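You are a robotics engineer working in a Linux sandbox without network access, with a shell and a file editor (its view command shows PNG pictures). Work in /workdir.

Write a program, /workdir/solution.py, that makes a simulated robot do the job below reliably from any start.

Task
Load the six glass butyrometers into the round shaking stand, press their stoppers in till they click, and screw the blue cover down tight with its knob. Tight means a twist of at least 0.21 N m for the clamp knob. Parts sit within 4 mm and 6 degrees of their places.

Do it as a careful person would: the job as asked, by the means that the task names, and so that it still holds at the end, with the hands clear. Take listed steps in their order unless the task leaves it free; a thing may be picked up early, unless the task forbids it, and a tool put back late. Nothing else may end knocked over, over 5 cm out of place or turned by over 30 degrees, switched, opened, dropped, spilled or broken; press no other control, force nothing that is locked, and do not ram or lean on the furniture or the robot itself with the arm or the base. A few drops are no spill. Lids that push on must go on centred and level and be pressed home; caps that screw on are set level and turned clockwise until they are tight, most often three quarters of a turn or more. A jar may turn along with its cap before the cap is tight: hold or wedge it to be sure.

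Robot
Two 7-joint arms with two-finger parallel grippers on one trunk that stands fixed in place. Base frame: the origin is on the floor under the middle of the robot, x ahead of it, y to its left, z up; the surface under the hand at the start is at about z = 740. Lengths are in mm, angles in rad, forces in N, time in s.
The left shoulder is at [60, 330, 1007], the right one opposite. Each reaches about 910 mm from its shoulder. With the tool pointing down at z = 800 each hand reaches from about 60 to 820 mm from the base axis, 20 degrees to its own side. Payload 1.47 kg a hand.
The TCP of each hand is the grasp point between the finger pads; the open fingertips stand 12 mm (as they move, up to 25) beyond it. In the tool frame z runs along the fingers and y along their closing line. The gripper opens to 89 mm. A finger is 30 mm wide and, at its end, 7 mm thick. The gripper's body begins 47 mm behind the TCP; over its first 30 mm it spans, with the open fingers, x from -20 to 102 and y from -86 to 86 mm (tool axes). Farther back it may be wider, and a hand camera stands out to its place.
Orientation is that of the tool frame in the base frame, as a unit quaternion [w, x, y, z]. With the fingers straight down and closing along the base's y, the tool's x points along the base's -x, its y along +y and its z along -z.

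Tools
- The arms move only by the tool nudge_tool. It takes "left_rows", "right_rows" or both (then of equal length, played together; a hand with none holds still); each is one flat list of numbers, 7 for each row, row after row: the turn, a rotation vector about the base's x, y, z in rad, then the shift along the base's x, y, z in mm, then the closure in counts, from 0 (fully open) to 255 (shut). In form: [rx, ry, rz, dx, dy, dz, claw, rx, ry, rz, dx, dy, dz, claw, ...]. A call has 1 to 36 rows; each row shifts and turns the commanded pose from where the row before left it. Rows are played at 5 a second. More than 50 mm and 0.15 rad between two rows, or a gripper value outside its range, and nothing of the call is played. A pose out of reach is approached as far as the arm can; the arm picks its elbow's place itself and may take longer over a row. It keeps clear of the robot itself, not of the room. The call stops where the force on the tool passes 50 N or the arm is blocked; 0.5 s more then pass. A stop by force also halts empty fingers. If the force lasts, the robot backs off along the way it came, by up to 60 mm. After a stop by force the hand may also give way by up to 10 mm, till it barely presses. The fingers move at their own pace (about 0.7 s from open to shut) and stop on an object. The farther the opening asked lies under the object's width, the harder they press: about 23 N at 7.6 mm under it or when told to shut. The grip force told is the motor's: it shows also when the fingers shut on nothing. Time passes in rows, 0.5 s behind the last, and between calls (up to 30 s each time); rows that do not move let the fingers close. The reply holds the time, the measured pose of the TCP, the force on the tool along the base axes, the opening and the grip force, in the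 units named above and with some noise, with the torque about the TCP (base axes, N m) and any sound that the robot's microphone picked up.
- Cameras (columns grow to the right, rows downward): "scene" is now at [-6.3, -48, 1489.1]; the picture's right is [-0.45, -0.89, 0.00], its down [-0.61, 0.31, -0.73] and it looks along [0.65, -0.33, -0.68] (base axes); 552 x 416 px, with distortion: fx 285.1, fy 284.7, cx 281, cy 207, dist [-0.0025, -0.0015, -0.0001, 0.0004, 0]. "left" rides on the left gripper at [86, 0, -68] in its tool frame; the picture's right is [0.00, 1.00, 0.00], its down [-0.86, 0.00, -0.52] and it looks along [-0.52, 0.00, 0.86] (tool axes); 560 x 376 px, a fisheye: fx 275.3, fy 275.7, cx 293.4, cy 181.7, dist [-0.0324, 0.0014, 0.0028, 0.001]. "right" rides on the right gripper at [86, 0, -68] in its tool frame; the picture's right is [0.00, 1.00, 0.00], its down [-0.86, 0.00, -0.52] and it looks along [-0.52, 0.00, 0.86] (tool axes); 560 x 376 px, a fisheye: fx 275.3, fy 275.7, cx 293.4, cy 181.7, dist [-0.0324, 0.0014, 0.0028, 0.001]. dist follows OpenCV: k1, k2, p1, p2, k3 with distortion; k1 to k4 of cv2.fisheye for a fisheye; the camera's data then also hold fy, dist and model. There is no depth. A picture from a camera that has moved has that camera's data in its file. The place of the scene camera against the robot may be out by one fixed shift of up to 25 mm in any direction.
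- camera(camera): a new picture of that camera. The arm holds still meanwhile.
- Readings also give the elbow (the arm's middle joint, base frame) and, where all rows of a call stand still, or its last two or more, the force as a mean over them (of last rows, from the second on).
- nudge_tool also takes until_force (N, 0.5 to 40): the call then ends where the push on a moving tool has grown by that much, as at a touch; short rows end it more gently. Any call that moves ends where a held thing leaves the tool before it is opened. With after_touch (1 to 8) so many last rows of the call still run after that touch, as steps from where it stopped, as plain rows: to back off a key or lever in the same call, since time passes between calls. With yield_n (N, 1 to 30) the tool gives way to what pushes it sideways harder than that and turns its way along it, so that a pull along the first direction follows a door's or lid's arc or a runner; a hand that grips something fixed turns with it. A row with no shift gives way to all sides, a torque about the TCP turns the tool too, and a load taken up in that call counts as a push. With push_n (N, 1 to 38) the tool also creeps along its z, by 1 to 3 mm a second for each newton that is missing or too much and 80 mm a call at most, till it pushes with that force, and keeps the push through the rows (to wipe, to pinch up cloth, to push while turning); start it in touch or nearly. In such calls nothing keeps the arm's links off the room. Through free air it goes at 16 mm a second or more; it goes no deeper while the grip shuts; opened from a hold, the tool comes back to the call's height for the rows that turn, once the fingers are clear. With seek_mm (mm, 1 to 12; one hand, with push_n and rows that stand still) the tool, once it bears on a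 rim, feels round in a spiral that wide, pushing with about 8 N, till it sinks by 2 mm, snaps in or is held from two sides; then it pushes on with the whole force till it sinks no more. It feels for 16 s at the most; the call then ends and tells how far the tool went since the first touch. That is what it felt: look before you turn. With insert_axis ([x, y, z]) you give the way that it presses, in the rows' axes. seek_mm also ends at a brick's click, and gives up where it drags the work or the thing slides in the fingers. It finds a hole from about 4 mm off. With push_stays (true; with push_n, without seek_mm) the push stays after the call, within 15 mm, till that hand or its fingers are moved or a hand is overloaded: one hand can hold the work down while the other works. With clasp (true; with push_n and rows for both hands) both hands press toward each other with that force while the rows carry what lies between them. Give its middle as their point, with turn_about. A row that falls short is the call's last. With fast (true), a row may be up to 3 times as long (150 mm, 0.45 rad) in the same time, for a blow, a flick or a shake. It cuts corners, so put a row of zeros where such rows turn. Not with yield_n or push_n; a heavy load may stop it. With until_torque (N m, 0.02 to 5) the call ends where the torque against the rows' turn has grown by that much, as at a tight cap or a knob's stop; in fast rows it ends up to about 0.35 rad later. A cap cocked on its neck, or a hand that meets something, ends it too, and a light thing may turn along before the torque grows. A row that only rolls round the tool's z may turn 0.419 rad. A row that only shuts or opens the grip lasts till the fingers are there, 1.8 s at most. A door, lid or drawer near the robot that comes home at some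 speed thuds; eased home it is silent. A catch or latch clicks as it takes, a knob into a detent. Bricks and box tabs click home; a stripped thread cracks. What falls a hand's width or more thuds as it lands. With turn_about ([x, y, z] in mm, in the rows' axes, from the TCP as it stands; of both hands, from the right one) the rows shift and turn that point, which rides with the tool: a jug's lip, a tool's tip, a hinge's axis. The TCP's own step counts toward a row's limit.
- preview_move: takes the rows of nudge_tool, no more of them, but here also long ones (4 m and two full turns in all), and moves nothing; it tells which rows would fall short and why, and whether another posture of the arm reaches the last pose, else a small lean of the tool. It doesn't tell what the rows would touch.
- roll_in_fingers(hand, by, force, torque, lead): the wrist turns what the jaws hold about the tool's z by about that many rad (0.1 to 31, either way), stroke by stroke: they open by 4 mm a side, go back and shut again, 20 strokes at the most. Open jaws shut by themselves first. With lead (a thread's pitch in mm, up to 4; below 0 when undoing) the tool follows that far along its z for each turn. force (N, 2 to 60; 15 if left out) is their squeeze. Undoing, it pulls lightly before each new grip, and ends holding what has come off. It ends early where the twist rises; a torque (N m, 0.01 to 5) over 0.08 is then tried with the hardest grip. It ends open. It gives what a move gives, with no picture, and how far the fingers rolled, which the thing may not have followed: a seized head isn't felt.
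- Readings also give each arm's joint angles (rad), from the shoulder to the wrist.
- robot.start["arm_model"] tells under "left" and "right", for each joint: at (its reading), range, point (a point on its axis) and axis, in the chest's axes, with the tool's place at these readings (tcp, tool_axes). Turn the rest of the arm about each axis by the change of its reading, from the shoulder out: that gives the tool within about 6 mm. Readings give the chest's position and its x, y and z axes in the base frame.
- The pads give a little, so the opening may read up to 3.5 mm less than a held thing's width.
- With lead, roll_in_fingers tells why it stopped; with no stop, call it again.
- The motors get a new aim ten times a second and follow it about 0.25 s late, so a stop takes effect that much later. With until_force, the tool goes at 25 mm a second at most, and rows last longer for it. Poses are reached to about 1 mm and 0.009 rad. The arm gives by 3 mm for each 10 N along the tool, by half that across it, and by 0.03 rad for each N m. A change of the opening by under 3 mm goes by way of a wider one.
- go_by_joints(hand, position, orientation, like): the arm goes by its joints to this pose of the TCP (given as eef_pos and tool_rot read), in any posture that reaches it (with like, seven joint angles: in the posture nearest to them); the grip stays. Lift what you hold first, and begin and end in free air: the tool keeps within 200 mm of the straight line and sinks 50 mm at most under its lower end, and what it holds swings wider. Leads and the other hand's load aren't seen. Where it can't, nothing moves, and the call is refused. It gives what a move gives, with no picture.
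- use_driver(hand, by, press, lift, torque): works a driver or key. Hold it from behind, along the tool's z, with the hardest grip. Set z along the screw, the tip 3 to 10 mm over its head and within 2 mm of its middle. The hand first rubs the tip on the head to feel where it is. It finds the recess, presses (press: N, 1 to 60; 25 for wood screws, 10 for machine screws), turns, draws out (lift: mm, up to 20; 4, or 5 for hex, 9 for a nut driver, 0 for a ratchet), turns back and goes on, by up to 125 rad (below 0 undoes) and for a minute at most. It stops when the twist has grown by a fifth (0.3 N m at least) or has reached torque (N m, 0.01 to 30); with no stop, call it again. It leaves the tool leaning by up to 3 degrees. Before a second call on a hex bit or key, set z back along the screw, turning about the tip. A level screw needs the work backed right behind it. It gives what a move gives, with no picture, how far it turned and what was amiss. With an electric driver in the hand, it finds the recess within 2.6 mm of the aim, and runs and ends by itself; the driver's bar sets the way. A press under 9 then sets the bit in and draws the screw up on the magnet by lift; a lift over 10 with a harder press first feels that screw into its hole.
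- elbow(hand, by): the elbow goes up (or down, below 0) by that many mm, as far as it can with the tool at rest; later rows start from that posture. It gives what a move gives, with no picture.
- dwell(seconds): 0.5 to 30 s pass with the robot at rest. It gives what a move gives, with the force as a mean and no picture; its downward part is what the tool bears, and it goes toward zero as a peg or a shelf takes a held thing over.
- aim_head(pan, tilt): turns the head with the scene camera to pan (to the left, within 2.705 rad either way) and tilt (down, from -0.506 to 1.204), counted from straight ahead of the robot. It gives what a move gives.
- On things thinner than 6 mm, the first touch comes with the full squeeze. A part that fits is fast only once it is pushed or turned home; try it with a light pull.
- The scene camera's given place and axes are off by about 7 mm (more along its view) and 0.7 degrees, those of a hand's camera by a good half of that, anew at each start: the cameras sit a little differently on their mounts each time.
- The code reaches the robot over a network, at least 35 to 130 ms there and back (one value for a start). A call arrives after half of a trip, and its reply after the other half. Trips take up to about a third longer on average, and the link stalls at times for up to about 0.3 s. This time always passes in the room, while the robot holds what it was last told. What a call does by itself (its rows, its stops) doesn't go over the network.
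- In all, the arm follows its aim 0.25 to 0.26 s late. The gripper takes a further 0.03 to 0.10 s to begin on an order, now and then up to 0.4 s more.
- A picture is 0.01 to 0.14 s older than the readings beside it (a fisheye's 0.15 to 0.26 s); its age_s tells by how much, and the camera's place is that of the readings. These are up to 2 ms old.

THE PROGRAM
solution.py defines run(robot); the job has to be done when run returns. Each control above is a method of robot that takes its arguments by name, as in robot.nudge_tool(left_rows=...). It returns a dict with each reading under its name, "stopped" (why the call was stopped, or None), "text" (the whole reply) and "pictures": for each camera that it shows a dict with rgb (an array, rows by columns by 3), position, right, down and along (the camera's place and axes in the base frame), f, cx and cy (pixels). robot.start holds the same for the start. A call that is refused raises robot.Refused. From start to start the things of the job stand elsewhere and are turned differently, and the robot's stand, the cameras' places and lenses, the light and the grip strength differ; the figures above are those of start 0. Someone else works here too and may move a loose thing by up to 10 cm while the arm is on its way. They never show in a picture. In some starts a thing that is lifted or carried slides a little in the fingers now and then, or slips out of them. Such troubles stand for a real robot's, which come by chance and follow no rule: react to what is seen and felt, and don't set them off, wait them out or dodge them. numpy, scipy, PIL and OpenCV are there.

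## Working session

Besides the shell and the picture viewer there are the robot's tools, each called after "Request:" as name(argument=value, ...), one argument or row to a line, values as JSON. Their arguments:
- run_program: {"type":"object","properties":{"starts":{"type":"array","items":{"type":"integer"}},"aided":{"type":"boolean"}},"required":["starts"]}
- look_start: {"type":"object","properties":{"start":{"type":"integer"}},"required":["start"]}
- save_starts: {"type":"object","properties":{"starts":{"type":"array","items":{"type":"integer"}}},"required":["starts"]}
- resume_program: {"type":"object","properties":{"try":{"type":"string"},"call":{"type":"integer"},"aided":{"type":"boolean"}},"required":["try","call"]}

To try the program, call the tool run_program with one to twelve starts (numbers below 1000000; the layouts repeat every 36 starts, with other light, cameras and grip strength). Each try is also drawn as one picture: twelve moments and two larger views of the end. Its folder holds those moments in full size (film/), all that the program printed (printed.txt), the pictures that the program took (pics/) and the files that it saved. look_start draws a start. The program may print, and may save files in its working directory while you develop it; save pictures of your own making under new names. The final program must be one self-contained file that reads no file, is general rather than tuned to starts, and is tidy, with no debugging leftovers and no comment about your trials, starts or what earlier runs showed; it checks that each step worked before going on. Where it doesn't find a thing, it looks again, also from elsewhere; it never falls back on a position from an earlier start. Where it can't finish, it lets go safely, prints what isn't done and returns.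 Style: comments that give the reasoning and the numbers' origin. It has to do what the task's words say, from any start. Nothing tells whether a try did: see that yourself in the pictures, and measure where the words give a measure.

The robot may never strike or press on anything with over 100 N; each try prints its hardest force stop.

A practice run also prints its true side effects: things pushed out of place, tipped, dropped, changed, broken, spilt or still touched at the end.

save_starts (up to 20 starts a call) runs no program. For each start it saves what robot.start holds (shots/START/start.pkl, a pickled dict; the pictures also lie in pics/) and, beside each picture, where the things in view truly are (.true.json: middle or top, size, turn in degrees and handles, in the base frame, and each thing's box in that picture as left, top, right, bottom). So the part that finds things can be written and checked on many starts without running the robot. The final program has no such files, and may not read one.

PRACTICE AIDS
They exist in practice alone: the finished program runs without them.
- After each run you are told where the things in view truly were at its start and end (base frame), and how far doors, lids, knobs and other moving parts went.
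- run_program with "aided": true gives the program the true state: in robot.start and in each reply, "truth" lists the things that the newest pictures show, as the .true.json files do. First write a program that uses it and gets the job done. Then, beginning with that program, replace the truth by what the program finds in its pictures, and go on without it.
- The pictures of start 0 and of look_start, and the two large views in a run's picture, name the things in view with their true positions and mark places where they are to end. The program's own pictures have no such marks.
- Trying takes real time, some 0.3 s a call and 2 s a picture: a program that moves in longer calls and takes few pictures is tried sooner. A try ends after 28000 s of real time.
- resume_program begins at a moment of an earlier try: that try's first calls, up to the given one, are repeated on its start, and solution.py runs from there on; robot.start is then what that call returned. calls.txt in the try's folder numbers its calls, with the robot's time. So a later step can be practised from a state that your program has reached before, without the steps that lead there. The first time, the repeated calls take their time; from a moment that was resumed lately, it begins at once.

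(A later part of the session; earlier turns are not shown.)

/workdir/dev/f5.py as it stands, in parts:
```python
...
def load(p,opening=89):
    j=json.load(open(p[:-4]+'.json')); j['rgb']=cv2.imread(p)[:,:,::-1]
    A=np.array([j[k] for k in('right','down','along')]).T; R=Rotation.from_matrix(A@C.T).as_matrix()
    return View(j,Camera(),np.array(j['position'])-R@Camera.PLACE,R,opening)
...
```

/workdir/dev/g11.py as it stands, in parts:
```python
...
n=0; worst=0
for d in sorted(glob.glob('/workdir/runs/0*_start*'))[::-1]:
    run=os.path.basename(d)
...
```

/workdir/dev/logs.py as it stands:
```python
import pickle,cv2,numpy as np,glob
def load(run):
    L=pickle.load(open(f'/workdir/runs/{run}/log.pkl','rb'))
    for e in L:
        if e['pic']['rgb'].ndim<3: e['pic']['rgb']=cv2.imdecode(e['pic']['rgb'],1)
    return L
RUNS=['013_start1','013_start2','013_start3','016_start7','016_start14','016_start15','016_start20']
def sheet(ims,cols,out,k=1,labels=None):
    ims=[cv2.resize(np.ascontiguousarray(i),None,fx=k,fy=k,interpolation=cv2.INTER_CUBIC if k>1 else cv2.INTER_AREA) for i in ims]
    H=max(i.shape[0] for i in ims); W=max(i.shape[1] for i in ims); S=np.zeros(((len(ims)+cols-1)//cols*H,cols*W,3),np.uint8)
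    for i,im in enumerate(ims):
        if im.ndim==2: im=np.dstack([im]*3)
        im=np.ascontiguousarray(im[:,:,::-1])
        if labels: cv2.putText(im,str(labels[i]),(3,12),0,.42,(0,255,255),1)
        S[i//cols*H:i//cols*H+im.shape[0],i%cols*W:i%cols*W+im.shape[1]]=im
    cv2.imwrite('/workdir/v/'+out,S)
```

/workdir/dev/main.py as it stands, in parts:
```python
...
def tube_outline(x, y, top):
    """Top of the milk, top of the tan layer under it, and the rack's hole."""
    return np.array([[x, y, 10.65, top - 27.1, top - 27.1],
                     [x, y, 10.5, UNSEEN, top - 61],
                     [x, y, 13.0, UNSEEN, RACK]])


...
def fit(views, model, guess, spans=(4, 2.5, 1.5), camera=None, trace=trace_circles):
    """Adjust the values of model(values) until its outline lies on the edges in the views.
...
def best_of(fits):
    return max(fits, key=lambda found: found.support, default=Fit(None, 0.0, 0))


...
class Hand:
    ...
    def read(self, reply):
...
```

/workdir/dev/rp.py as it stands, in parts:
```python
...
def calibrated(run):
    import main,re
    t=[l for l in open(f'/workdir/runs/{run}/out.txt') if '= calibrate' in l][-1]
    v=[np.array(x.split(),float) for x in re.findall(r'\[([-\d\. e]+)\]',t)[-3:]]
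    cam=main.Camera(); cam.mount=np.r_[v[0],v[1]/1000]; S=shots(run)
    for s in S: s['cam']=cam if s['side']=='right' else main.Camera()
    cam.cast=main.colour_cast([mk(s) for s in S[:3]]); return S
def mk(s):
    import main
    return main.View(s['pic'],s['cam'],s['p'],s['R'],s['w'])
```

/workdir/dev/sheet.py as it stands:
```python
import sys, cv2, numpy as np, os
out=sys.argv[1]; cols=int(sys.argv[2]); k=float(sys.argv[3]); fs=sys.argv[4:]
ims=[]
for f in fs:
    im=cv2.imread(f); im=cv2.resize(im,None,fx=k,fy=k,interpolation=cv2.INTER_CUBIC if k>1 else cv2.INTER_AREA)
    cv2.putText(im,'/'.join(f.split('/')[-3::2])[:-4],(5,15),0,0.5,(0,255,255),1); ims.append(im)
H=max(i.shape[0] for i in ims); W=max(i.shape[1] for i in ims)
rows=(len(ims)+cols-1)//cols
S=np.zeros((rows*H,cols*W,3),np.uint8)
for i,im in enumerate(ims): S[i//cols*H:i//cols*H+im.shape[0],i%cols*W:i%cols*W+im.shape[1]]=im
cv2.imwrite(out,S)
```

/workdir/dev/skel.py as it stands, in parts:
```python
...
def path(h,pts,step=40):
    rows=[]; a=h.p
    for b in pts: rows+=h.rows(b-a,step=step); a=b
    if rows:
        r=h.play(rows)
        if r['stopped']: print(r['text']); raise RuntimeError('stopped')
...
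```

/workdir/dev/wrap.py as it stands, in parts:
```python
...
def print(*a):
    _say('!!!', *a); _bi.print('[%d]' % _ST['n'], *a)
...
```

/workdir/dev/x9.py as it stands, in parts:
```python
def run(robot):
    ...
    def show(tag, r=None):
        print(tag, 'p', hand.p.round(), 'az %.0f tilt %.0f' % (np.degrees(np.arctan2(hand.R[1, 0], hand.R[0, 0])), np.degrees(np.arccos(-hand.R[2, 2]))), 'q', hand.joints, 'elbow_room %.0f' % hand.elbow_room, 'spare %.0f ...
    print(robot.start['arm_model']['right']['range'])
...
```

View /workdir/runs/057_start163/film.png

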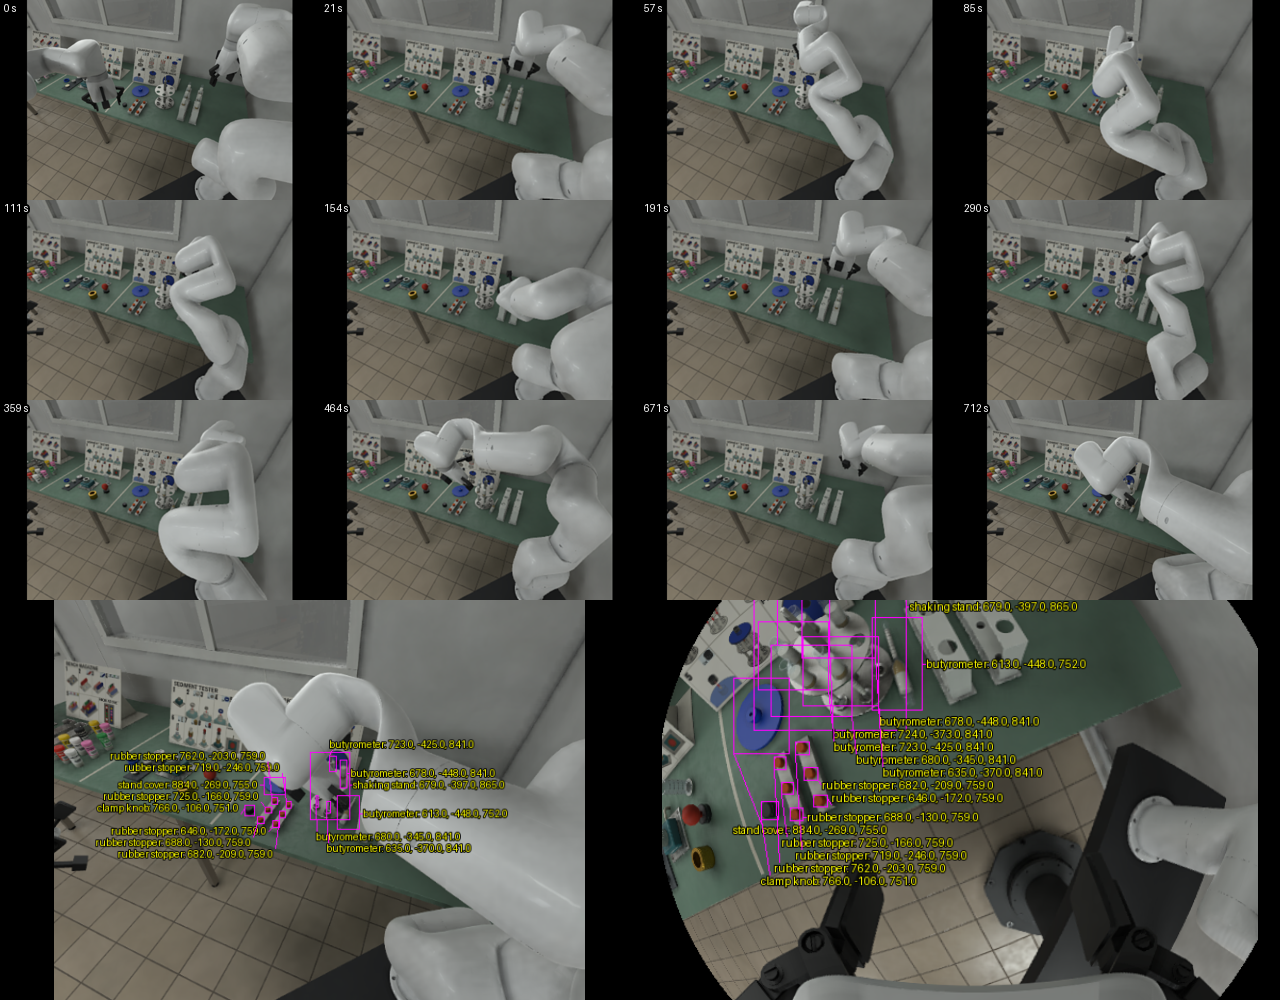

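```bash
cd /workdir && sed -n 60,172p runs/057_start163/calls.txt | awk '{printf "%s:%s:%s ", $1,$2,substr($4,1,3)}'; P=runs/057_start163/pics; python dev/sheet.py v/a.png 3 0.9 $P/106_right.png $P/111_right.png $P/131_right.png $P/140_right.png $P/148_right.png $P/183_right.png
```

```text
60:79.2:nud 61:80.8:nud 62:82.0:dwe 63:82.1:cam 64:83.7:nud 65:85.1:nud 66:86.5:nud 67:87.6:dwe 68:87.7:cam 69:92.4:nud 70:93.2:nud 71:95.8:nud 72:99.0:nud 73:100.2:nud 74:101.2:nud 75:102.7:nud 76:105.1:nud 77:107.9:nud 78:108.7:nud 79:109.8:dwe 80:109.9:cam 81:111.0:nud 82:112.6:nud 83:113.8:nud 84:115.0:nud 85:116.6:nud 86:117.7:dwe 87:117.8:cam 88:119.7:nud 89:120.9:nud 90:121.9:nud 91:123.0:dwe 92:123.1:cam 93:124.0:nud 94:124.8:nud 95:125.6:nud 96:126.4:nud 97:127.2:nud 98:131.9:nud 99:134.7:nud 100:137.7:nud 101:138.9:nud 102:140.1:nud 103:141.7:nud 104:143.8:nud 105:146.4:nud 106:147.2:nud 107:148.3:dwe 108:148.4:cam 109:149.3:nud 110:150.9:nud 111:151.8:nud 112:153.0:nud 113:154.2:nud 114:155.8:nud 115:156.9:dwe 116:157.0:cam 117:158.3:nud 118:159.6:nud 119:160.4:nud 120:161.7:nud 121:162.7:nud 122:163.8:dwe 123:163.9:cam 124:164.8:nud 125:166.0:nud 126:166.8:nud 127:168.1:nud 128:169.1:nud 129:170.0:nud 130:172.1:nud 131:173.3:nud 132:174.1:nud 133:175.1:nud 134:176.5:nud 135:177.3:nud 136:178.1:nud 137:179.1:nud 138:180.4:nud 139:181.5:nud 140:182.9:nud 141:183.9:nud 142:186.5:go_ 143:187.3:nud 144:189.1:nud 145:190.2:nud 146:191.2:nud 147:192.2:nud 148:193.1:nud 149:193.9:nud 150:195.0:dwe 151:195.1:cam 152:196.1:nud 153:197.9:nud 154:199.0:dwe 155:199.1:cam 156:200.3:nud 157:201.5:nud 158:202.6:dwe 159:202.7:cam 160:208.3:nud 161:209.4:nud 162:210.5:dwe 163:210.6:cam 164:212.1:nud 165:213.3:nud 166:214.4:dwe 167:214.5:cam 168:215.9:nud 169:216.9:nud 170:218.1:dwe 171:218.2:cam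 172:224.2:nud 
```

View /workdir/v/a.png

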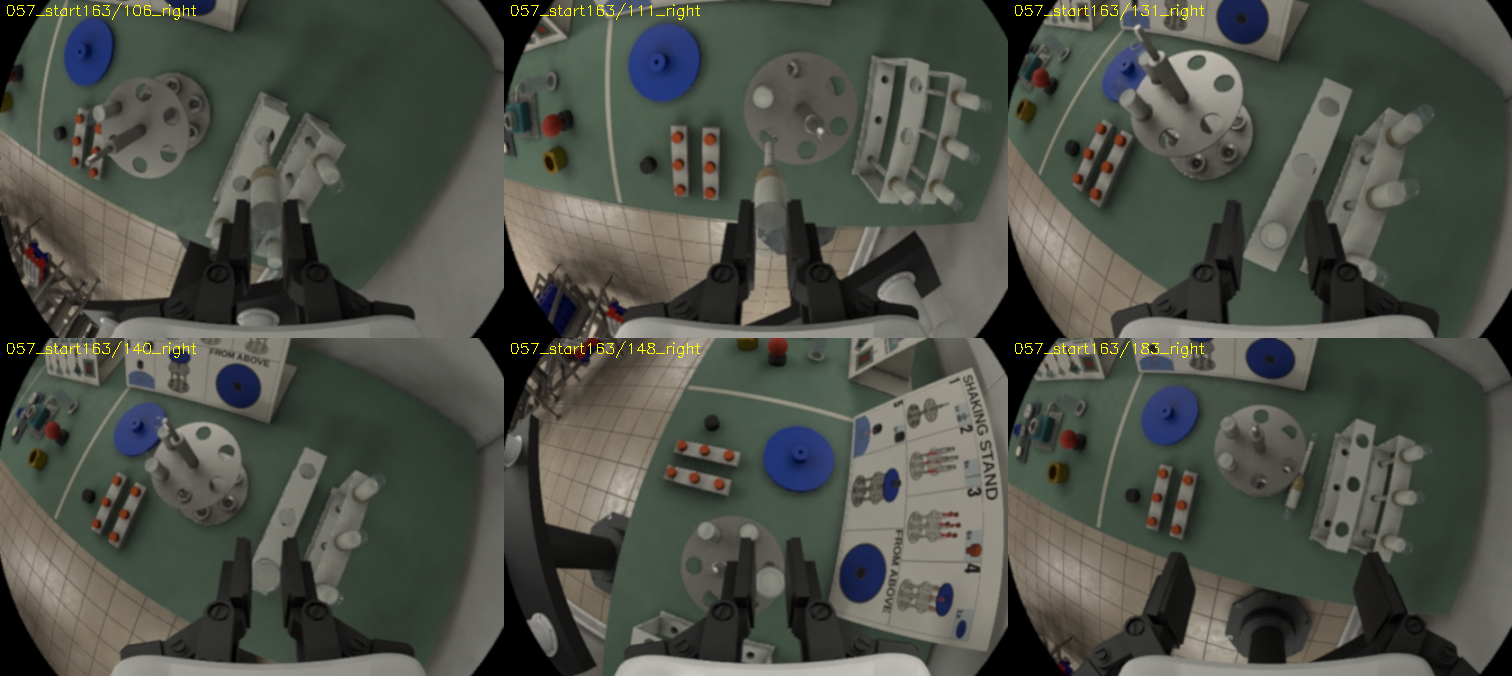

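```bash
cd /workdir && cat > solution.py <<'EOF'
def run(robot):
    s = robot.start
    print({k: s[k] for k in s if k.startswith("right_")})
    r = robot.camera(camera="right")
    for t in r.get("truth", []):
        if "butyro" in str(t) or "shaking" in str(t): print(t)
EOF
sed -n 1,200p dev/wrap.py | grep -n "truth\|TRUE" | head
```

```text
6:_OUT = open('out.txt', 'w'); _LOG = []; _ST = dict(n=0, t=0, truth=None, depth=0, tag='')
23:            if name == 'camera': _ST['truth'] = r.get('truth')
28:            r = dict(r); r.pop('truth', None)
44:    T = [t for t in (_ST['truth'] or []) if t['name'] == name]
57:                if t: extra += ['TRUE', t['centre'], t['foot_top_z'], 'tilt', t['tilt'], 'yaw', t['yaw']]
60:            if t: extra += ['TRUE', t['centre'][:2], t['yaw']]
82:            _say('  ', f.__name__, r[0], np.round(r[1], 2).tolist(), 'TRUE', t and (t['centre'], t['foot_top_z'], t['tilt']))
```

Request:
resume_program(
  try="057_start163",
  call=123,
  aided=true,
)

```text
start 163: the program ran to its end; ended at 164 s after 1 calls; force stops 0; side effects: fat tube is still touched; picture: runs/058_start163/film.png
truly, at the start (base frame, mm): shaking stand middle [679.0, -397.0, 865.0], turned -152.0 degrees; butyrometer middle [502.0, -446.0, 841.0], turned -135.0 degrees; butyrometer middle [442.0, -506.0, 841.0], turned -135.0 degrees; butyrometer middle [555.0, -499.0, 841.0], turned -135.0 degrees; butyrometer middle [495.0, -559.0, 841.0], turned -135.0 degrees; butyrometer middle [608.0, -552.0, 841.0], turned -135.0 degrees; butyrometer middle [548.0, -612.0, 841.0], turned -135.0 degrees; stand cover middle [884.0, -269.0, 755.0], turned -132.0 degrees; rubber stopper middle [646.0, -172.0, 759.0], turned -135.0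 degrees; rubber stopper middle [688.0, -130.0, 759.0], turned -135.0 degrees; rubber stopper middle [682.0, -209.0, 759.0], turned -135.0 degrees; rubber stopper middle [725.0, -166.0, 759.0], turned -135.0 degrees; rubber stopper middle [719.0, -246.0, 759.0], turned -135.0 degrees; rubber stopper middle [762.0, -203.0, 759.0], turned -135.0 degrees; clamp knob middle [766.0, -106.0, 751.0], turned -161.0 degrees
truly, at the end (base frame, mm): shaking stand middle [679.0, -397.0, 865.0], turned -152.0 degrees; butyrometer middle [715.0, -436.0, 962.0], turned -53.0 degrees; butyrometer middle [442.0, -506.0, 841.0], turned -135.0 degrees; butyrometer middle [724.0, -373.0, 841.0], turned 175.0 degrees; butyrometer middle [495.0, -559.0, 841.0], turned -135.0 degrees; butyrometer middle [680.0, -345.0, 841.0], turned -155.0 degrees; butyrometer middle [548.0, -612.0, 841.0], turned -135.0 degrees; stand cover middle [884.0, -269.0, 755.0], turned -132.0 degrees; rubber stopper middle [646.0, -172.0, 759.0], turned -135.0 degrees; rubber stopper middle [688.0, -130.0, 759.0], turned -135.0 degrees; rubber stopper middle [682.0, -209.0, 759.0], turned -135.0 degrees; rubber stopper middle [725.0, -166.0, 759.0], turned -135.0 degrees; rubber stopper middle [719.0, -246.0, 759.0], turned -135.0 degrees; rubber stopper middle [762.0, -203.0, 759.0], turned -135.0 degrees; clamp knob middle [766.0, -106.0, 751.0], turned -161.0 degrees; leaflet middle [981.0, -464.0, 873.0], turned -132.0 degrees
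{'right_eef_pos': [720.2, -427.2, 1080.1], 'right_tool_rot': [-0.193, 0.8, 0.46, 0.333], 'right_force': [0.4, 0.1, -1.3], 'right_torque': [0.0, 0.0, 0.01], 'right_grip_width': 16.6, 'right_grip_force': 22.8, 'right_joint angles': [-0.766, 0.609, 0.597, 1.197, 0.461, 1.246, -1.445], 'right_elbow': [228.7, -447.9, 1222.2]}
{'name': 'shaking stand', 'centre': [679.0, -397.0, 865.0], 'size': [150.0, 150.0, 250.0], 'yaw': -152.0, 'tilt': 0, 'foot_top_z': [740.0, 990.0]}
{'name': 'butyrometer', 'centre': [715.0, -436.0, 962.0], 'size': [24.0, 24.0, 190.0], 'yaw': -53.0, 'tilt': 9, 'foot_top_z': [866.0, 1059.0]}
{'name': 'butyrometer', 'centre': [442.0, -506.0, 841.0], 'size': [24.0, 24.0, 190.0], 'yaw': -135.0, 'tilt': 0, 'foot_top_z': [746.0, 936.0]}
{'name': 'butyrometer', 'centre': [724.0, -373.0, 841.0], 'size': [24.0, 24.0, 190.0], 'yaw': 175.0, 'tilt': 0, 'foot_top_z': [746.0, 936.0]}
{'name': 'butyrometer', 'centre': [495.0, -559.0, 841.0], 'size': [24.0, 24.0, 190.0], 'yaw': -135.0, 'tilt': 0, 'foot_top_z': [746.0, 936.0]}
{'name': 'butyrometer', 'centre': [680.0, -345.0, 841.0], 'size': [24.0, 24.0, 190.0], 'yaw': -155.0, 'tilt': 0, 'foot_top_z': [746.0, 936.0]}
{'name': 'butyrometer', 'centre': [548.0, -612.0, 841.0], 'size': [24.0, 24.0, 190.0], 'yaw': -135.0, 'tilt': 0, 'foot_top_z': [746.0, 936.0]}
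```

Request:
resume_program(
  try="057_start163",
  call=116,
  aided=true,
)

```text
start 163: the program ran to its end; ended at 157 s after 1 calls; force stops 0; side effects: fat tube is still touched; picture: runs/059_start163/film.png
truly, at the start (base frame, mm): shaking stand middle [679.0, -397.0, 865.0], turned -152.0 degrees; butyrometer middle [502.0, -446.0, 841.0], turned -135.0 degrees; butyrometer middle [442.0, -506.0, 841.0], turned -135.0 degrees; butyrometer middle [555.0, -499.0, 841.0], turned -135.0 degrees; butyrometer middle [495.0, -559.0, 841.0], turned -135.0 degrees; butyrometer middle [608.0, -552.0, 841.0], turned -135.0 degrees; butyrometer middle [548.0, -612.0, 841.0], turned -135.0 degrees; stand cover middle [884.0, -269.0, 755.0], turned -132.0 degrees; rubber stopper middle [646.0, -172.0, 759.0], turned -135.0 degrees; rubber stopper middle [688.0, -130.0, 759.0], turned -135.0 degrees; rubber stopper middle [682.0, -209.0, 759.0], turned -135.0 degrees; rubber stopper middle [725.0, -166.0, 759.0], turned -135.0 degrees; rubber stopper middle [719.0, -246.0, 759.0], turned -135.0 degrees; rubber stopper middle [762.0, -203.0, 759.0], turned -135.0 degrees; clamp knob middle [766.0, -106.0, 751.0], turned -161.0 degrees
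truly, at the end (base frame, mm): shaking stand middle [679.0, -397.0, 865.0], turned -152.0 degrees; butyrometer middle [501.0, -445.0, 960.0], turned -134.0 degrees; butyrometer middle [442.0, -506.0, 841.0], turned -135.0 degrees; butyrometer middle [724.0, -373.0, 841.0], turned 175.0 degrees; butyrometer middle [495.0, -559.0, 841.0], turned -135.0 degrees; butyrometer middle [680.0, -345.0, 841.0], turned -155.0 degrees; butyrometer middle [548.0, -612.0, 841.0], turned -135.0 degrees; stand cover middle [884.0, -269.0, 755.0], turned -132.0 degrees; rubber stopper middle [646.0, -172.0, 759.0], turned -135.0 degrees; rubber stopper middle [688.0, -130.0, 759.0], turned -135.0 degrees; rubber stopper middle [682.0, -209.0, 759.0], turned -135.0 degrees; rubber stopper middle [725.0, -166.0, 759.0], turned -135.0 degrees; rubber stopper middle [719.0, -246.0, 759.0], turned -135.0 degrees; rubber stopper middle [762.0, -203.0, 759.0], turned -135.0 degrees; clamp knob middle [766.0, -106.0, 751.0], turned -161.0 degrees
{'right_eef_pos': [496.1, -444.0, 1079.8], 'right_tool_rot': [0.065, 0.91, -0.162, 0.375], 'right_force': [0.4, 0.1, -1.3], 'right_torque': [0.0, 0.0, 0.01], 'right_grip_width': 16.6, 'right_grip_force': 22.8, 'right_joint angles': [-0.939, -0.731, 0.661, 2.553, 0.785, 0.492, -0.454], 'right_elbow': [-9.3, -175.9, 1252.2]}
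{'name': 'shaking stand', 'centre': [679.0, -397.0, 865.0], 'size': [150.0, 150.0, 250.0], 'yaw': -152.0, 'tilt': 0, 'foot_top_z': [740.0, 990.0]}
{'name': 'butyrometer', 'centre': [501.0, -445.0, 960.0], 'size': [24.0, 24.0, 190.0], 'yaw': -134.0, 'tilt': 1, 'foot_top_z': [865.0, 1056.0]}
{'name': 'butyrometer', 'centre': [442.0, -506.0, 841.0], 'size': [24.0, 24.0, 190.0], 'yaw': -135.0, 'tilt': 0, 'foot_top_z': [746.0, 936.0]}
{'name': 'butyrometer', 'centre': [724.0, -373.0, 841.0], 'size': [24.0, 24.0, 190.0], 'yaw': 175.0, 'tilt': 0, 'foot_top_z': [746.0, 936.0]}
{'name': 'butyrometer', 'centre': [495.0, -559.0, 841.0], 'size': [24.0, 24.0, 190.0], 'yaw': -135.0, 'tilt': 0, 'foot_top_z': [746.0, 936.0]}
{'name': 'butyrometer', 'centre': [680.0, -345.0, 841.0], 'size': [24.0, 24.0, 190.0], 'yaw': -155.0, 'tilt': 0, 'foot_top_z': [746.0, 936.0]}
{'name': 'butyrometer', 'centre': [548.0, -612.0, 841.0], 'size': [24.0, 24.0, 190.0], 'yaw': -135.0, 'tilt': 0, 'foot_top_z': [746.0, 936.0]}
```

```bash
cd /workdir && cp dev/main.py solution.py
```

```text
(no output)
```

```bash
cd /workdir/dev && cat rp.py | head -60; sed -n 40,70p wrap.py; grep -h "carry_tube" ../runs/034_start36/out.txt | head -4
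```

```text
# helpers to read the wrapper's logs
import pickle,cv2,numpy as np,sys,glob
sys.path.insert(0,'/workdir/dev')
from logs import sheet
from scipy.spatial.transform import Rotation
np.set_printoptions(suppress=True,linewidth=220,precision=2)
def rawlog(run):
    L=pickle.load(open(f'/workdir/runs/{run}/log.pkl','rb'))
    for n,kw,r,tag in L:
        for p in r['pictures'].values(): p['rgb']=cv2.imdecode(p['rgb'],1)
    return L
def shots(run):
    L=rawlog(run); out=[]; last=None
    for i,(n,kw,r,tag) in enumerate(L):
        if n=='camera':
            s=kw['camera']; w,x,y,z=last[s+'_tool_rot']; w2,x2,y2,z2=last['right_tool_rot']
            out.append(dict(i=i,tag=tag,side=s,pic=r['pictures'][s],p=np.array(last[s+'_eef_pos']),R=Rotation.from_quat([x,y,z,w]).as_matrix(),w=last[s+'_grip_width'],truth=r.get('truth'),rp=np.array(last['right_eef_pos']),rR=Rotation.from_quat([x2,y2,z2,w2]).as_matrix()))
        else: last=r
    return out
class Replay:
    class Refused(Exception): pass
    def __init__(s,L): s.L=L; s.i=0; s.start=L[0][2]
    def __getattr__(s,n):
        def call(**kw):
            s.i+=1
            assert s.L[s.i][0]==n,(s.i,n,s.L[s.i][0]); return s.L[s.i][2]
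        return call
def calibrated(run):
    import main,re
    t=[l for l in open(f'/workdir/runs/{run}/out.txt') if '= calibrate' in l][-1]
    v=[np.array(x.split(),float) for x in re.findall(r'\[([-\d\. e]+)\]',t)[-3:]]
    cam=main.Camera(); cam.mount=np.r_[v[0],v[1]/1000]; S=shots(run)
    for s in S: s['cam']=cam if s['side']=='right' else main.Camera()
    cam.cast=main.colour_cast([mk(s) for s in S[:3]]); return S
def mk(s):
    import main
    return main.View(s['pic'],s['cam'],s['p'],s['R'],s['w'])
    if isinstance(v, (float, np.floating)): return '%.1f' % v
    return str(v)
_NAME = {'butyrometer': 'butyrometer', 'stopper': 'rubber stopper', 'cover': 'stand cover', 'knob': 'clamp knob'}
def _near(name, p):
    T = [t for t in (_ST['truth'] or []) if t['name'] == name]
    return min(T, key=lambda t: np.linalg.norm(np.array(t['centre'])[:len(p)] - p)) if T else None
def _trace(cls, name):
    f = getattr(cls, name)
    def g(self, *a, **k):
        _say(name, *[_fmt(x) for x in a]); _ST['depth'] += 1; old = _ST['tag']; _ST['tag'] = old + '/' + name
        try: r = f(self, *a, **k)
        finally: _ST['depth'] -= 1; _ST['tag'] = old
        extra = []
        if name in ('pick', 'measure_load', 'lower', 'thread_on', 'align', 'carry', 'carry_tube') and self.load:
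            top = self.load_top(); extra = ['top', top, 'w', self.hand.opening]
            if name == 'measure_load':
                t = _near(_NAME[self.load.kind.name], top)
                if t: extra += ['TRUE', t['centre'], t['foot_top_z'], 'tilt', t['tilt'], 'yaw', t['yaw']]
        if name in ('follow_stand', 'calibrate', 'stopper_heights', 'survey'):
            extra = ['stand', self.stand[:2], '%.1f' % np.degrees(self.stand[2])]; t = _near('shaking stand', self.stand[:2])
            if t: extra += ['TRUE', t['centre'][:2], t['yaw']]
        if name == 'calibrate': extra += [self.hand.camera.mount[:3], 1000 * self.hand.camera.mount[3:], self.grip_middle]
        if r is not None or extra: _say(' =', name, _fmt(r), *extra)
        return r
    setattr(cls, name, g)
for _n in ('survey take_posts find_stand calibrate find_parts follow_stand check_stand pick carry carry_tube measure_load lower lower_tube set_down free_hand withdraw '
           'fetch_cover pull_cover right_tube stand_up plan_turn grip close_views crank_knob roll_knob knob_lean find_strays load_tube fit_stopper press_stopper stopper_heights fit_cover thread_on height_of set_knob tighten_knob screw_down').split():
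    if hasattr(Job, _n): _trace(Job, _n)
for _n in ('change_posture', 'climb', 'unwind'): _trace(Hand, _n)
_fit = fit
def fit(views, *a, **k):
[61 86]   carry_tube [ 704.  -386.4] R(az0,t10)
[64 90]    = carry_tube None top [ 704.5 -386.6 1073.2] w 17.0
[90 124]   carry_tube [ 665.6 -351.5] R(az-50,t5)
[94 129]    = carry_tube None top [ 665.3 -350.3 1071.9] w 16.7
```

```bash
cd /workdir/dev && cat > h1.py <<'EOF'
from rp import *
import main,re,os
from main import *
num=lambda t:np.array(t.replace(',',' ').split(),float)
D=[]
for d in sorted(glob.glob('/workdir/runs/0*_start*'))[::-1]:
    run=os.path.basename(d)
    if not os.path.exists(d+'/log.pkl') or not os.path.exists(d+'/out.txt') or int(run[:3])<20: continue
    T=open(d+'/out.txt').read().split('\n')
    if not any('= calibrate' in l for l in T) or not any('carry_tube' in l for l in T): continue
    try: S=calibrated(run)
    except Exception as e: continue
    tops={}
    for l in T:
        m=re.search(r'^\[(\d+) .*= carry_tube None top \[([^\]]+)\] w ([\d.]+)',l)
        if m: tops[int(m[1])]=num(m[2])
    for k,s in enumerate(S):
        if s['i']-2 in tops and s['truth'] and 'load_tube' in s['tag']:
            off=s['R'].T@(tops[s['i']-2]-s['p'])
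            for where,q in (('rack',S[k-1]),('stand',s)):
                top=q['p']+q['R']@off
                c=[t for t in q['truth'] if t['name']=='butyrometer' and t['centre'][2]>900]
                if c: D.append(dict(run=run,where=where,s={k_:v for k_,v in q.items() if k_!='truth'},top=top,true=c[0],tilt=np.degrees(np.arccos(-q['R'][2,2]))))
pickle.dump(D,open('/tmp/h1.pkl','wb'))
for w in ('rack','stand'):
  for t in range(5,65,5):
    A=np.array([(d['true']['foot_top_z'][1]-d['top'][2],d['true']['tilt']) for d in D if d['where']==w and abs(d['tilt']-t)<2.5])
    if len(A): print(w,t,len(A),'median %.1f'%np.median(A[:,0]),'lowest',np.sort(A[:,0])[:7],'tilts',np.sort(A[:,1])[-4:])
for d in D:
    e=d['true']['foot_top_z'][1]-d['top'][2]
    if e<-5: print(d['run'],d['where'],d['s']['i'],'tilt %.0f'%d['tilt'],'%.1f'%e,d['true']['tilt'],'w',d['s']['w'])
EOF
timeout 570 python h1.py
```

```text
rack 5 37 median -0.2 lowest [-3.7 -1.7 -1.  -0.7 -0.7 -0.6 -0.6] tilts [1. 1. 1. 1.]
rack 10 221 median -0.1 lowest [-2.2  -1.5  -1.3  -1.3  -1.3  -1.1  -1.01] tilts [1. 1. 1. 1.]
rack 15 69 median 0.0 lowest [-1.4  -1.3  -1.   -0.89 -0.7  -0.7  -0.7 ] tilts [0. 0. 0. 1.]
rack 20 20 median -0.1 lowest [-0.9  -0.7  -0.5  -0.49 -0.4  -0.3  -0.2 ] tilts [0. 0. 0. 1.]
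rack 25 9 median 0.1 lowest [-0.7  -0.19 -0.    0.09  0.1   0.3   0.49] tilts [0. 0. 1. 1.]
rack 30 12 median -0.3 lowest [-1.11 -0.6  -0.4  -0.4  -0.31 -0.29 -0.27] tilts [0. 0. 1. 1.]
rack 35 14 median -0.6 lowest [-1.8  -1.5  -1.39 -1.19 -1.1  -0.99 -0.8 ] tilts [0. 1. 1. 1.]
rack 40 8 median -0.0 lowest [-0.6  -0.52 -0.19 -0.01  0.    0.11  0.3 ] tilts [0. 0. 0. 1.]
rack 45 18 median -0.4 lowest [-2.31 -1.45 -1.42 -1.38 -1.31 -1.2  -1.1 ] tilts [1. 1. 1. 1.]
stand 5 37 median -0.3 lowest [-4.1 -2.9 -1.9 -1.6 -1.5 -1.2 -1. ] tilts [1. 1. 1. 1.]
stand 10 221 median -0.1 lowest [-3.5 -3.5 -3.2 -2.9 -2.6 -2.3 -2. ] tilts [1. 1. 1. 2.]
stand 15 69 median -0.1 lowest [-1.9 -1.4 -1.  -0.9 -0.9 -0.8 -0.8] tilts [1. 1. 1. 1.]
stand 20 20 median 0.1 lowest [-3.  -1.6 -0.7 -0.4 -0.4 -0.4 -0.2] tilts [1. 1. 1. 1.]
stand 25 9 median 0.2 lowest [-0.5 -0.3 -0.2  0.   0.2  0.2  0.3] tilts [0. 1. 1. 1.]
stand 30 12 median 0.1 lowest [-4.4 -2.  -0.8 -0.5 -0.4  0.1  0.1] tilts [1. 1. 1. 1.]
stand 35 14 median -0.6 lowest [-1.8 -1.8 -1.7 -1.4 -0.8 -0.6 -0.6] tilts [1. 1. 1. 1.]
stand 40 8 median 0.1 lowest [-0.3 -0.3  0.   0.1  0.2  0.2  0.3] tilts [0. 0. 1. 1.]
stand 45 18 median -0.4 lowest [-2.7 -2.5 -2.4 -2.1 -1.7 -1.5 -1. ] tilts [1. 1. 1. 1.]
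```

```bash
cd /workdir/dev && cat > h2.py <<'EOF'
from rp import *
import main,os
from main import *
from multiprocessing import Pool
D=pickle.load(open('/tmp/h1.pkl','rb'))
def measure(v,top):
    fits=[fit([v],lambda z:tube_outline(*top[:2],z[0])[:2],[top[2]-s],(3,1.5)) for s in range(0,21,4)]
    f=best_of(fits); return f.values[0],f.support,f.seen,fits[0].support
def one(d):
    v=mk(d['s']); out=[]
    for off in (0,16):
        z,s,n,s0=measure(v,d['top']+[0,0,off]); out+=[z-d['true']['foot_top_z'][1],s,s0]
    return [d['tilt'],n]+out
with Pool(8) as p: A=np.array(p.map(one,D))
for t in range(5,50,5):
    B=A[abs(A[:,0]-t)<2.5]
    f=lambda k:'err %.1f±%.1f [%.1f %.1f] sup %.2f min %.2f s0 %.2f..%.2f'%(B[:,k].mean(),B[:,k].std(),B[:,k].min(),B[:,k].max(),B[:,k+1].mean(),B[:,k+1].min(),B[:,k+2].min(),B[:,k+2].max())
    print(t,len(B),'seen %d'%B[:,1].mean(),f(2),'| +16:',f(5))
EOF
time timeout 570 python h2.py
```

```text
5 74 seen 38 err 0.7±0.9 [-2.1 2.5] sup 0.54 min 0.28 s0 0.23..0.79 | +16: err 0.7±0.9 [-1.9 2.8] sup 0.55 min 0.28 s0 0.00..0.24
10 442 seen 36 err 0.9±1.1 [-3.0 3.5] sup 0.56 min 0.26 s0 0.20..0.90 | +16: err 1.0±1.1 [-3.0 3.8] sup 0.57 min 0.26 s0 0.00..0.27
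15 138 seen 33 err 0.6±1.2 [-3.0 3.0] sup 0.57 min 0.34 s0 0.34..0.87 | +16: err 0.8±1.3 [-3.0 3.5] sup 0.58 min 0.34 s0 0.00..0.28
20 40 seen 32 err 0.1±1.4 [-2.8 3.3] sup 0.53 min 0.31 s0 0.31..0.71 | +16: err 0.6±1.8 [-2.5 4.9] sup 0.56 min 0.32 s0 0.00..0.38
25 18 seen 31 err 0.6±2.0 [-2.7 5.1] sup 0.51 min 0.31 s0 0.28..0.64 | +16: err 1.3±2.6 [-2.7 5.7] sup 0.53 min 0.31 s0 0.00..0.28
30 24 seen 31 err -1.5±8.9 [-31.6 6.5] sup 0.53 min 0.31 s0 0.26..0.75 | +16: err 1.7±2.9 [-3.2 6.9] sup 0.54 min 0.31 s0 0.00..0.47
35 28 seen 31 err -2.7±8.2 [-37.3 6.9] sup 0.50 min 0.30 s0 0.00..0.73 | +16: err 1.8±6.7 [-6.7 20.0] sup 0.51 min 0.30 s0 0.00..0.55
40 16 seen 31 err 1.8±6.3 [-17.9 11.0] sup 0.47 min 0.35 s0 0.31..0.57 | +16: err 7.3±4.4 [-1.9 13.4] sup 0.51 min 0.31 s0 0.00..0.65
45 36 seen 21 err 1.8±8.0 [-14.2 18.0] sup 0.53 min 0.20 s0 0.00..0.82 | +16: err 7.3±11.0 [-10.2 35.9] sup 0.55 min 0.20 s0 0.00..0.83
real	0m56.244s
user	1m48.794s
sys	0m1.439s
```

```bash
cd /workdir/dev && cat > h3.py <<'EOF'
from rp import *
import main,os
from main import *
D=pickle.load(open('/tmp/h1.pkl','rb'))
ims=[]
def crop(rgb,label):
    im=cv2.resize(np.ascontiguousarray(rgb[205:325,235:355,::-1]),None,fx=2.1,fy=2.1,interpolation=cv2.INTER_CUBIC); cv2.putText(im,label,(3,14),0,0.45,(0,255,255),1); return im
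for n in ('140','148'): ims.append(crop(cv2.imread(f'/workdir/runs/057_start163/pics/{n}_right.png')[...,::-1],'163/'+n))
for t,k in ((45,6),(35,2),(30,2)):
    S=[d for d in D if abs(d['tilt']-t)<2.5]
    for d in S[::len(S)//k+1][:k]: ims.append(crop(d['s']['pic']['rgb'],'%d %s'%(t,d['where'])))
while len(ims)%6: ims.append(ims[0]*0)
cv2.imwrite('/workdir/v/a.png',np.vstack([np.hstack(ims[i:i+6]) for i in range(0,len(ims),6)]))
EOF
python h3.py; cat > ../solution.py <<'EOF'
def run(robot):
    s = robot.start
    print({k: s[k] for k in s if k.startswith("right_")})
    r = robot.camera(camera="right")
    for t in r.get("truth", []):
        if "butyro" in str(t) and abs(t["centre"][0]-502)<9 and abs(t["centre"][1]+446)<9: print(t)
EOF
```

```text
(no output)
```

View /workdir/v/a.png

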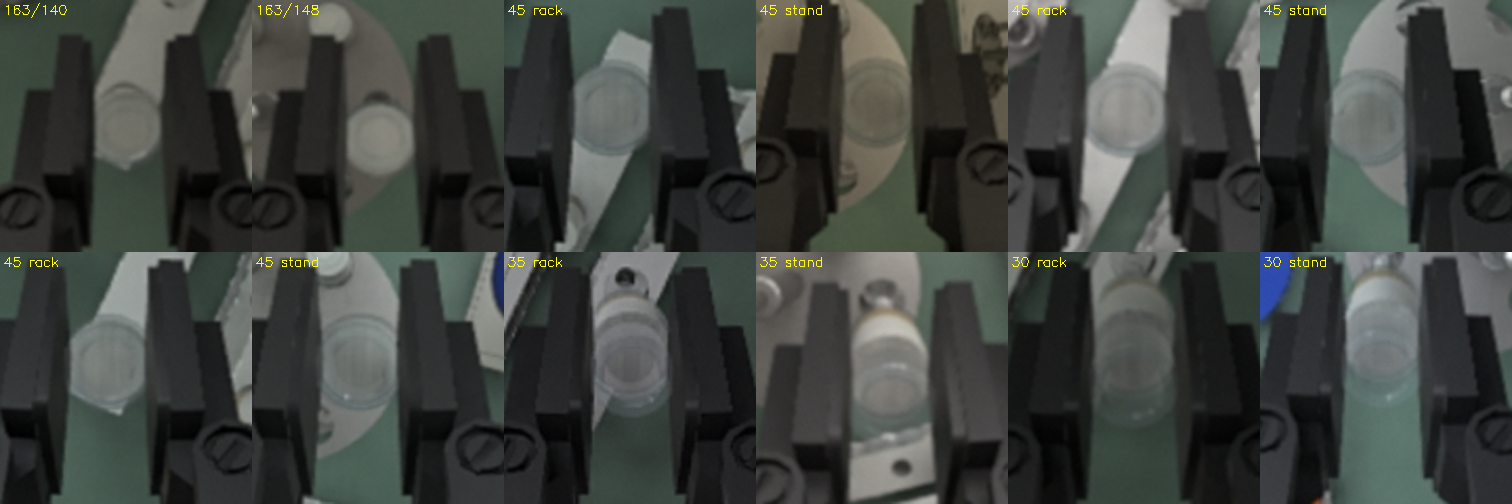

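Request:
resume_program(
  try="057_start163",
  call=113,
  aided=true,
)

```text
start 163: the program ran to its end; ended at 154 s after 1 calls; force stops 0; side effects: fat tube is still touched; picture: runs/060_start163/film.png
truly, at the start (base frame, mm): shaking stand middle [679.0, -397.0, 865.0], turned -152.0 degrees; butyrometer middle [502.0, -446.0, 841.0], turned -135.0 degrees; butyrometer middle [442.0, -506.0, 841.0], turned -135.0 degrees; butyrometer middle [555.0, -499.0, 841.0], turned -135.0 degrees; butyrometer middle [495.0, -559.0, 841.0], turned -135.0 degrees; butyrometer middle [608.0, -552.0, 841.0], turned -135.0 degrees; butyrometer middle [548.0, -612.0, 841.0], turned -135.0 degrees; stand cover middle [884.0, -269.0, 755.0], turned -132.0 degrees; rubber stopper middle [646.0, -172.0, 759.0], turned -135.0 degrees; rubber stopper middle [688.0, -130.0, 759.0], turned -135.0 degrees; rubber stopper middle [682.0, -209.0, 759.0], turned -135.0 degrees; rubber stopper middle [725.0, -166.0, 759.0], turned -135.0 degrees; rubber stopper middle [719.0, -246.0, 759.0], turned -135.0 degrees; rubber stopper middle [762.0, -203.0, 759.0], turned -135.0 degrees; clamp knob middle [766.0, -106.0, 751.0], turned -161.0 degrees
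truly, at the end (base frame, mm): shaking stand middle [679.0, -397.0, 865.0], turned -152.0 degrees; butyrometer middle [501.0, -445.0, 850.0], turned -134.0 degrees; butyrometer middle [442.0, -506.0, 841.0], turned -135.0 degrees; butyrometer middle [724.0, -373.0, 841.0], turned 175.0 degrees; butyrometer middle [495.0, -559.0, 841.0], turned -135.0 degrees; butyrometer middle [680.0, -345.0, 841.0], turned -155.0 degrees; butyrometer middle [548.0, -612.0, 841.0], turned -135.0 degrees; stand cover middle [884.0, -269.0, 755.0], turned -132.0 degrees; rubber stopper middle [646.0, -172.0, 759.0], turned -135.0 degrees; rubber stopper middle [688.0, -130.0, 759.0], turned -135.0 degrees; rubber stopper middle [682.0, -209.0, 759.0], turned -135.0 degrees; rubber stopper middle [725.0, -166.0, 759.0], turned -135.0 degrees; rubber stopper middle [719.0, -246.0, 759.0], turned -135.0 degrees; rubber stopper middle [762.0, -203.0, 759.0], turned -135.0 degrees; clamp knob middle [766.0, -106.0, 751.0], turned -161.0 degrees
{'right_eef_pos': [496.0, -443.7, 969.0], 'right_tool_rot': [0.065, 0.91, -0.162, 0.376], 'right_force': [0.4, 0.3, 0.0], 'right_torque': [0.01, -0.02, 0.0], 'right_grip_width': 16.9, 'right_grip_force': 22.9, 'right_joint angles': [-0.742, -0.415, 0.696, 2.712, 1.021, 0.01, -0.651], 'right_elbow': [21.0, -250.3, 1290.9]}
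{'name': 'butyrometer', 'centre': [501.0, -445.0, 850.0], 'size': [24.0, 24.0, 190.0], 'yaw': -134.0, 'tilt': 1, 'foot_top_z': [754.0, 945.0]}
```

```bash
cd /workdir && cp dev/main.py solution.py
```

```text
(no output)
```

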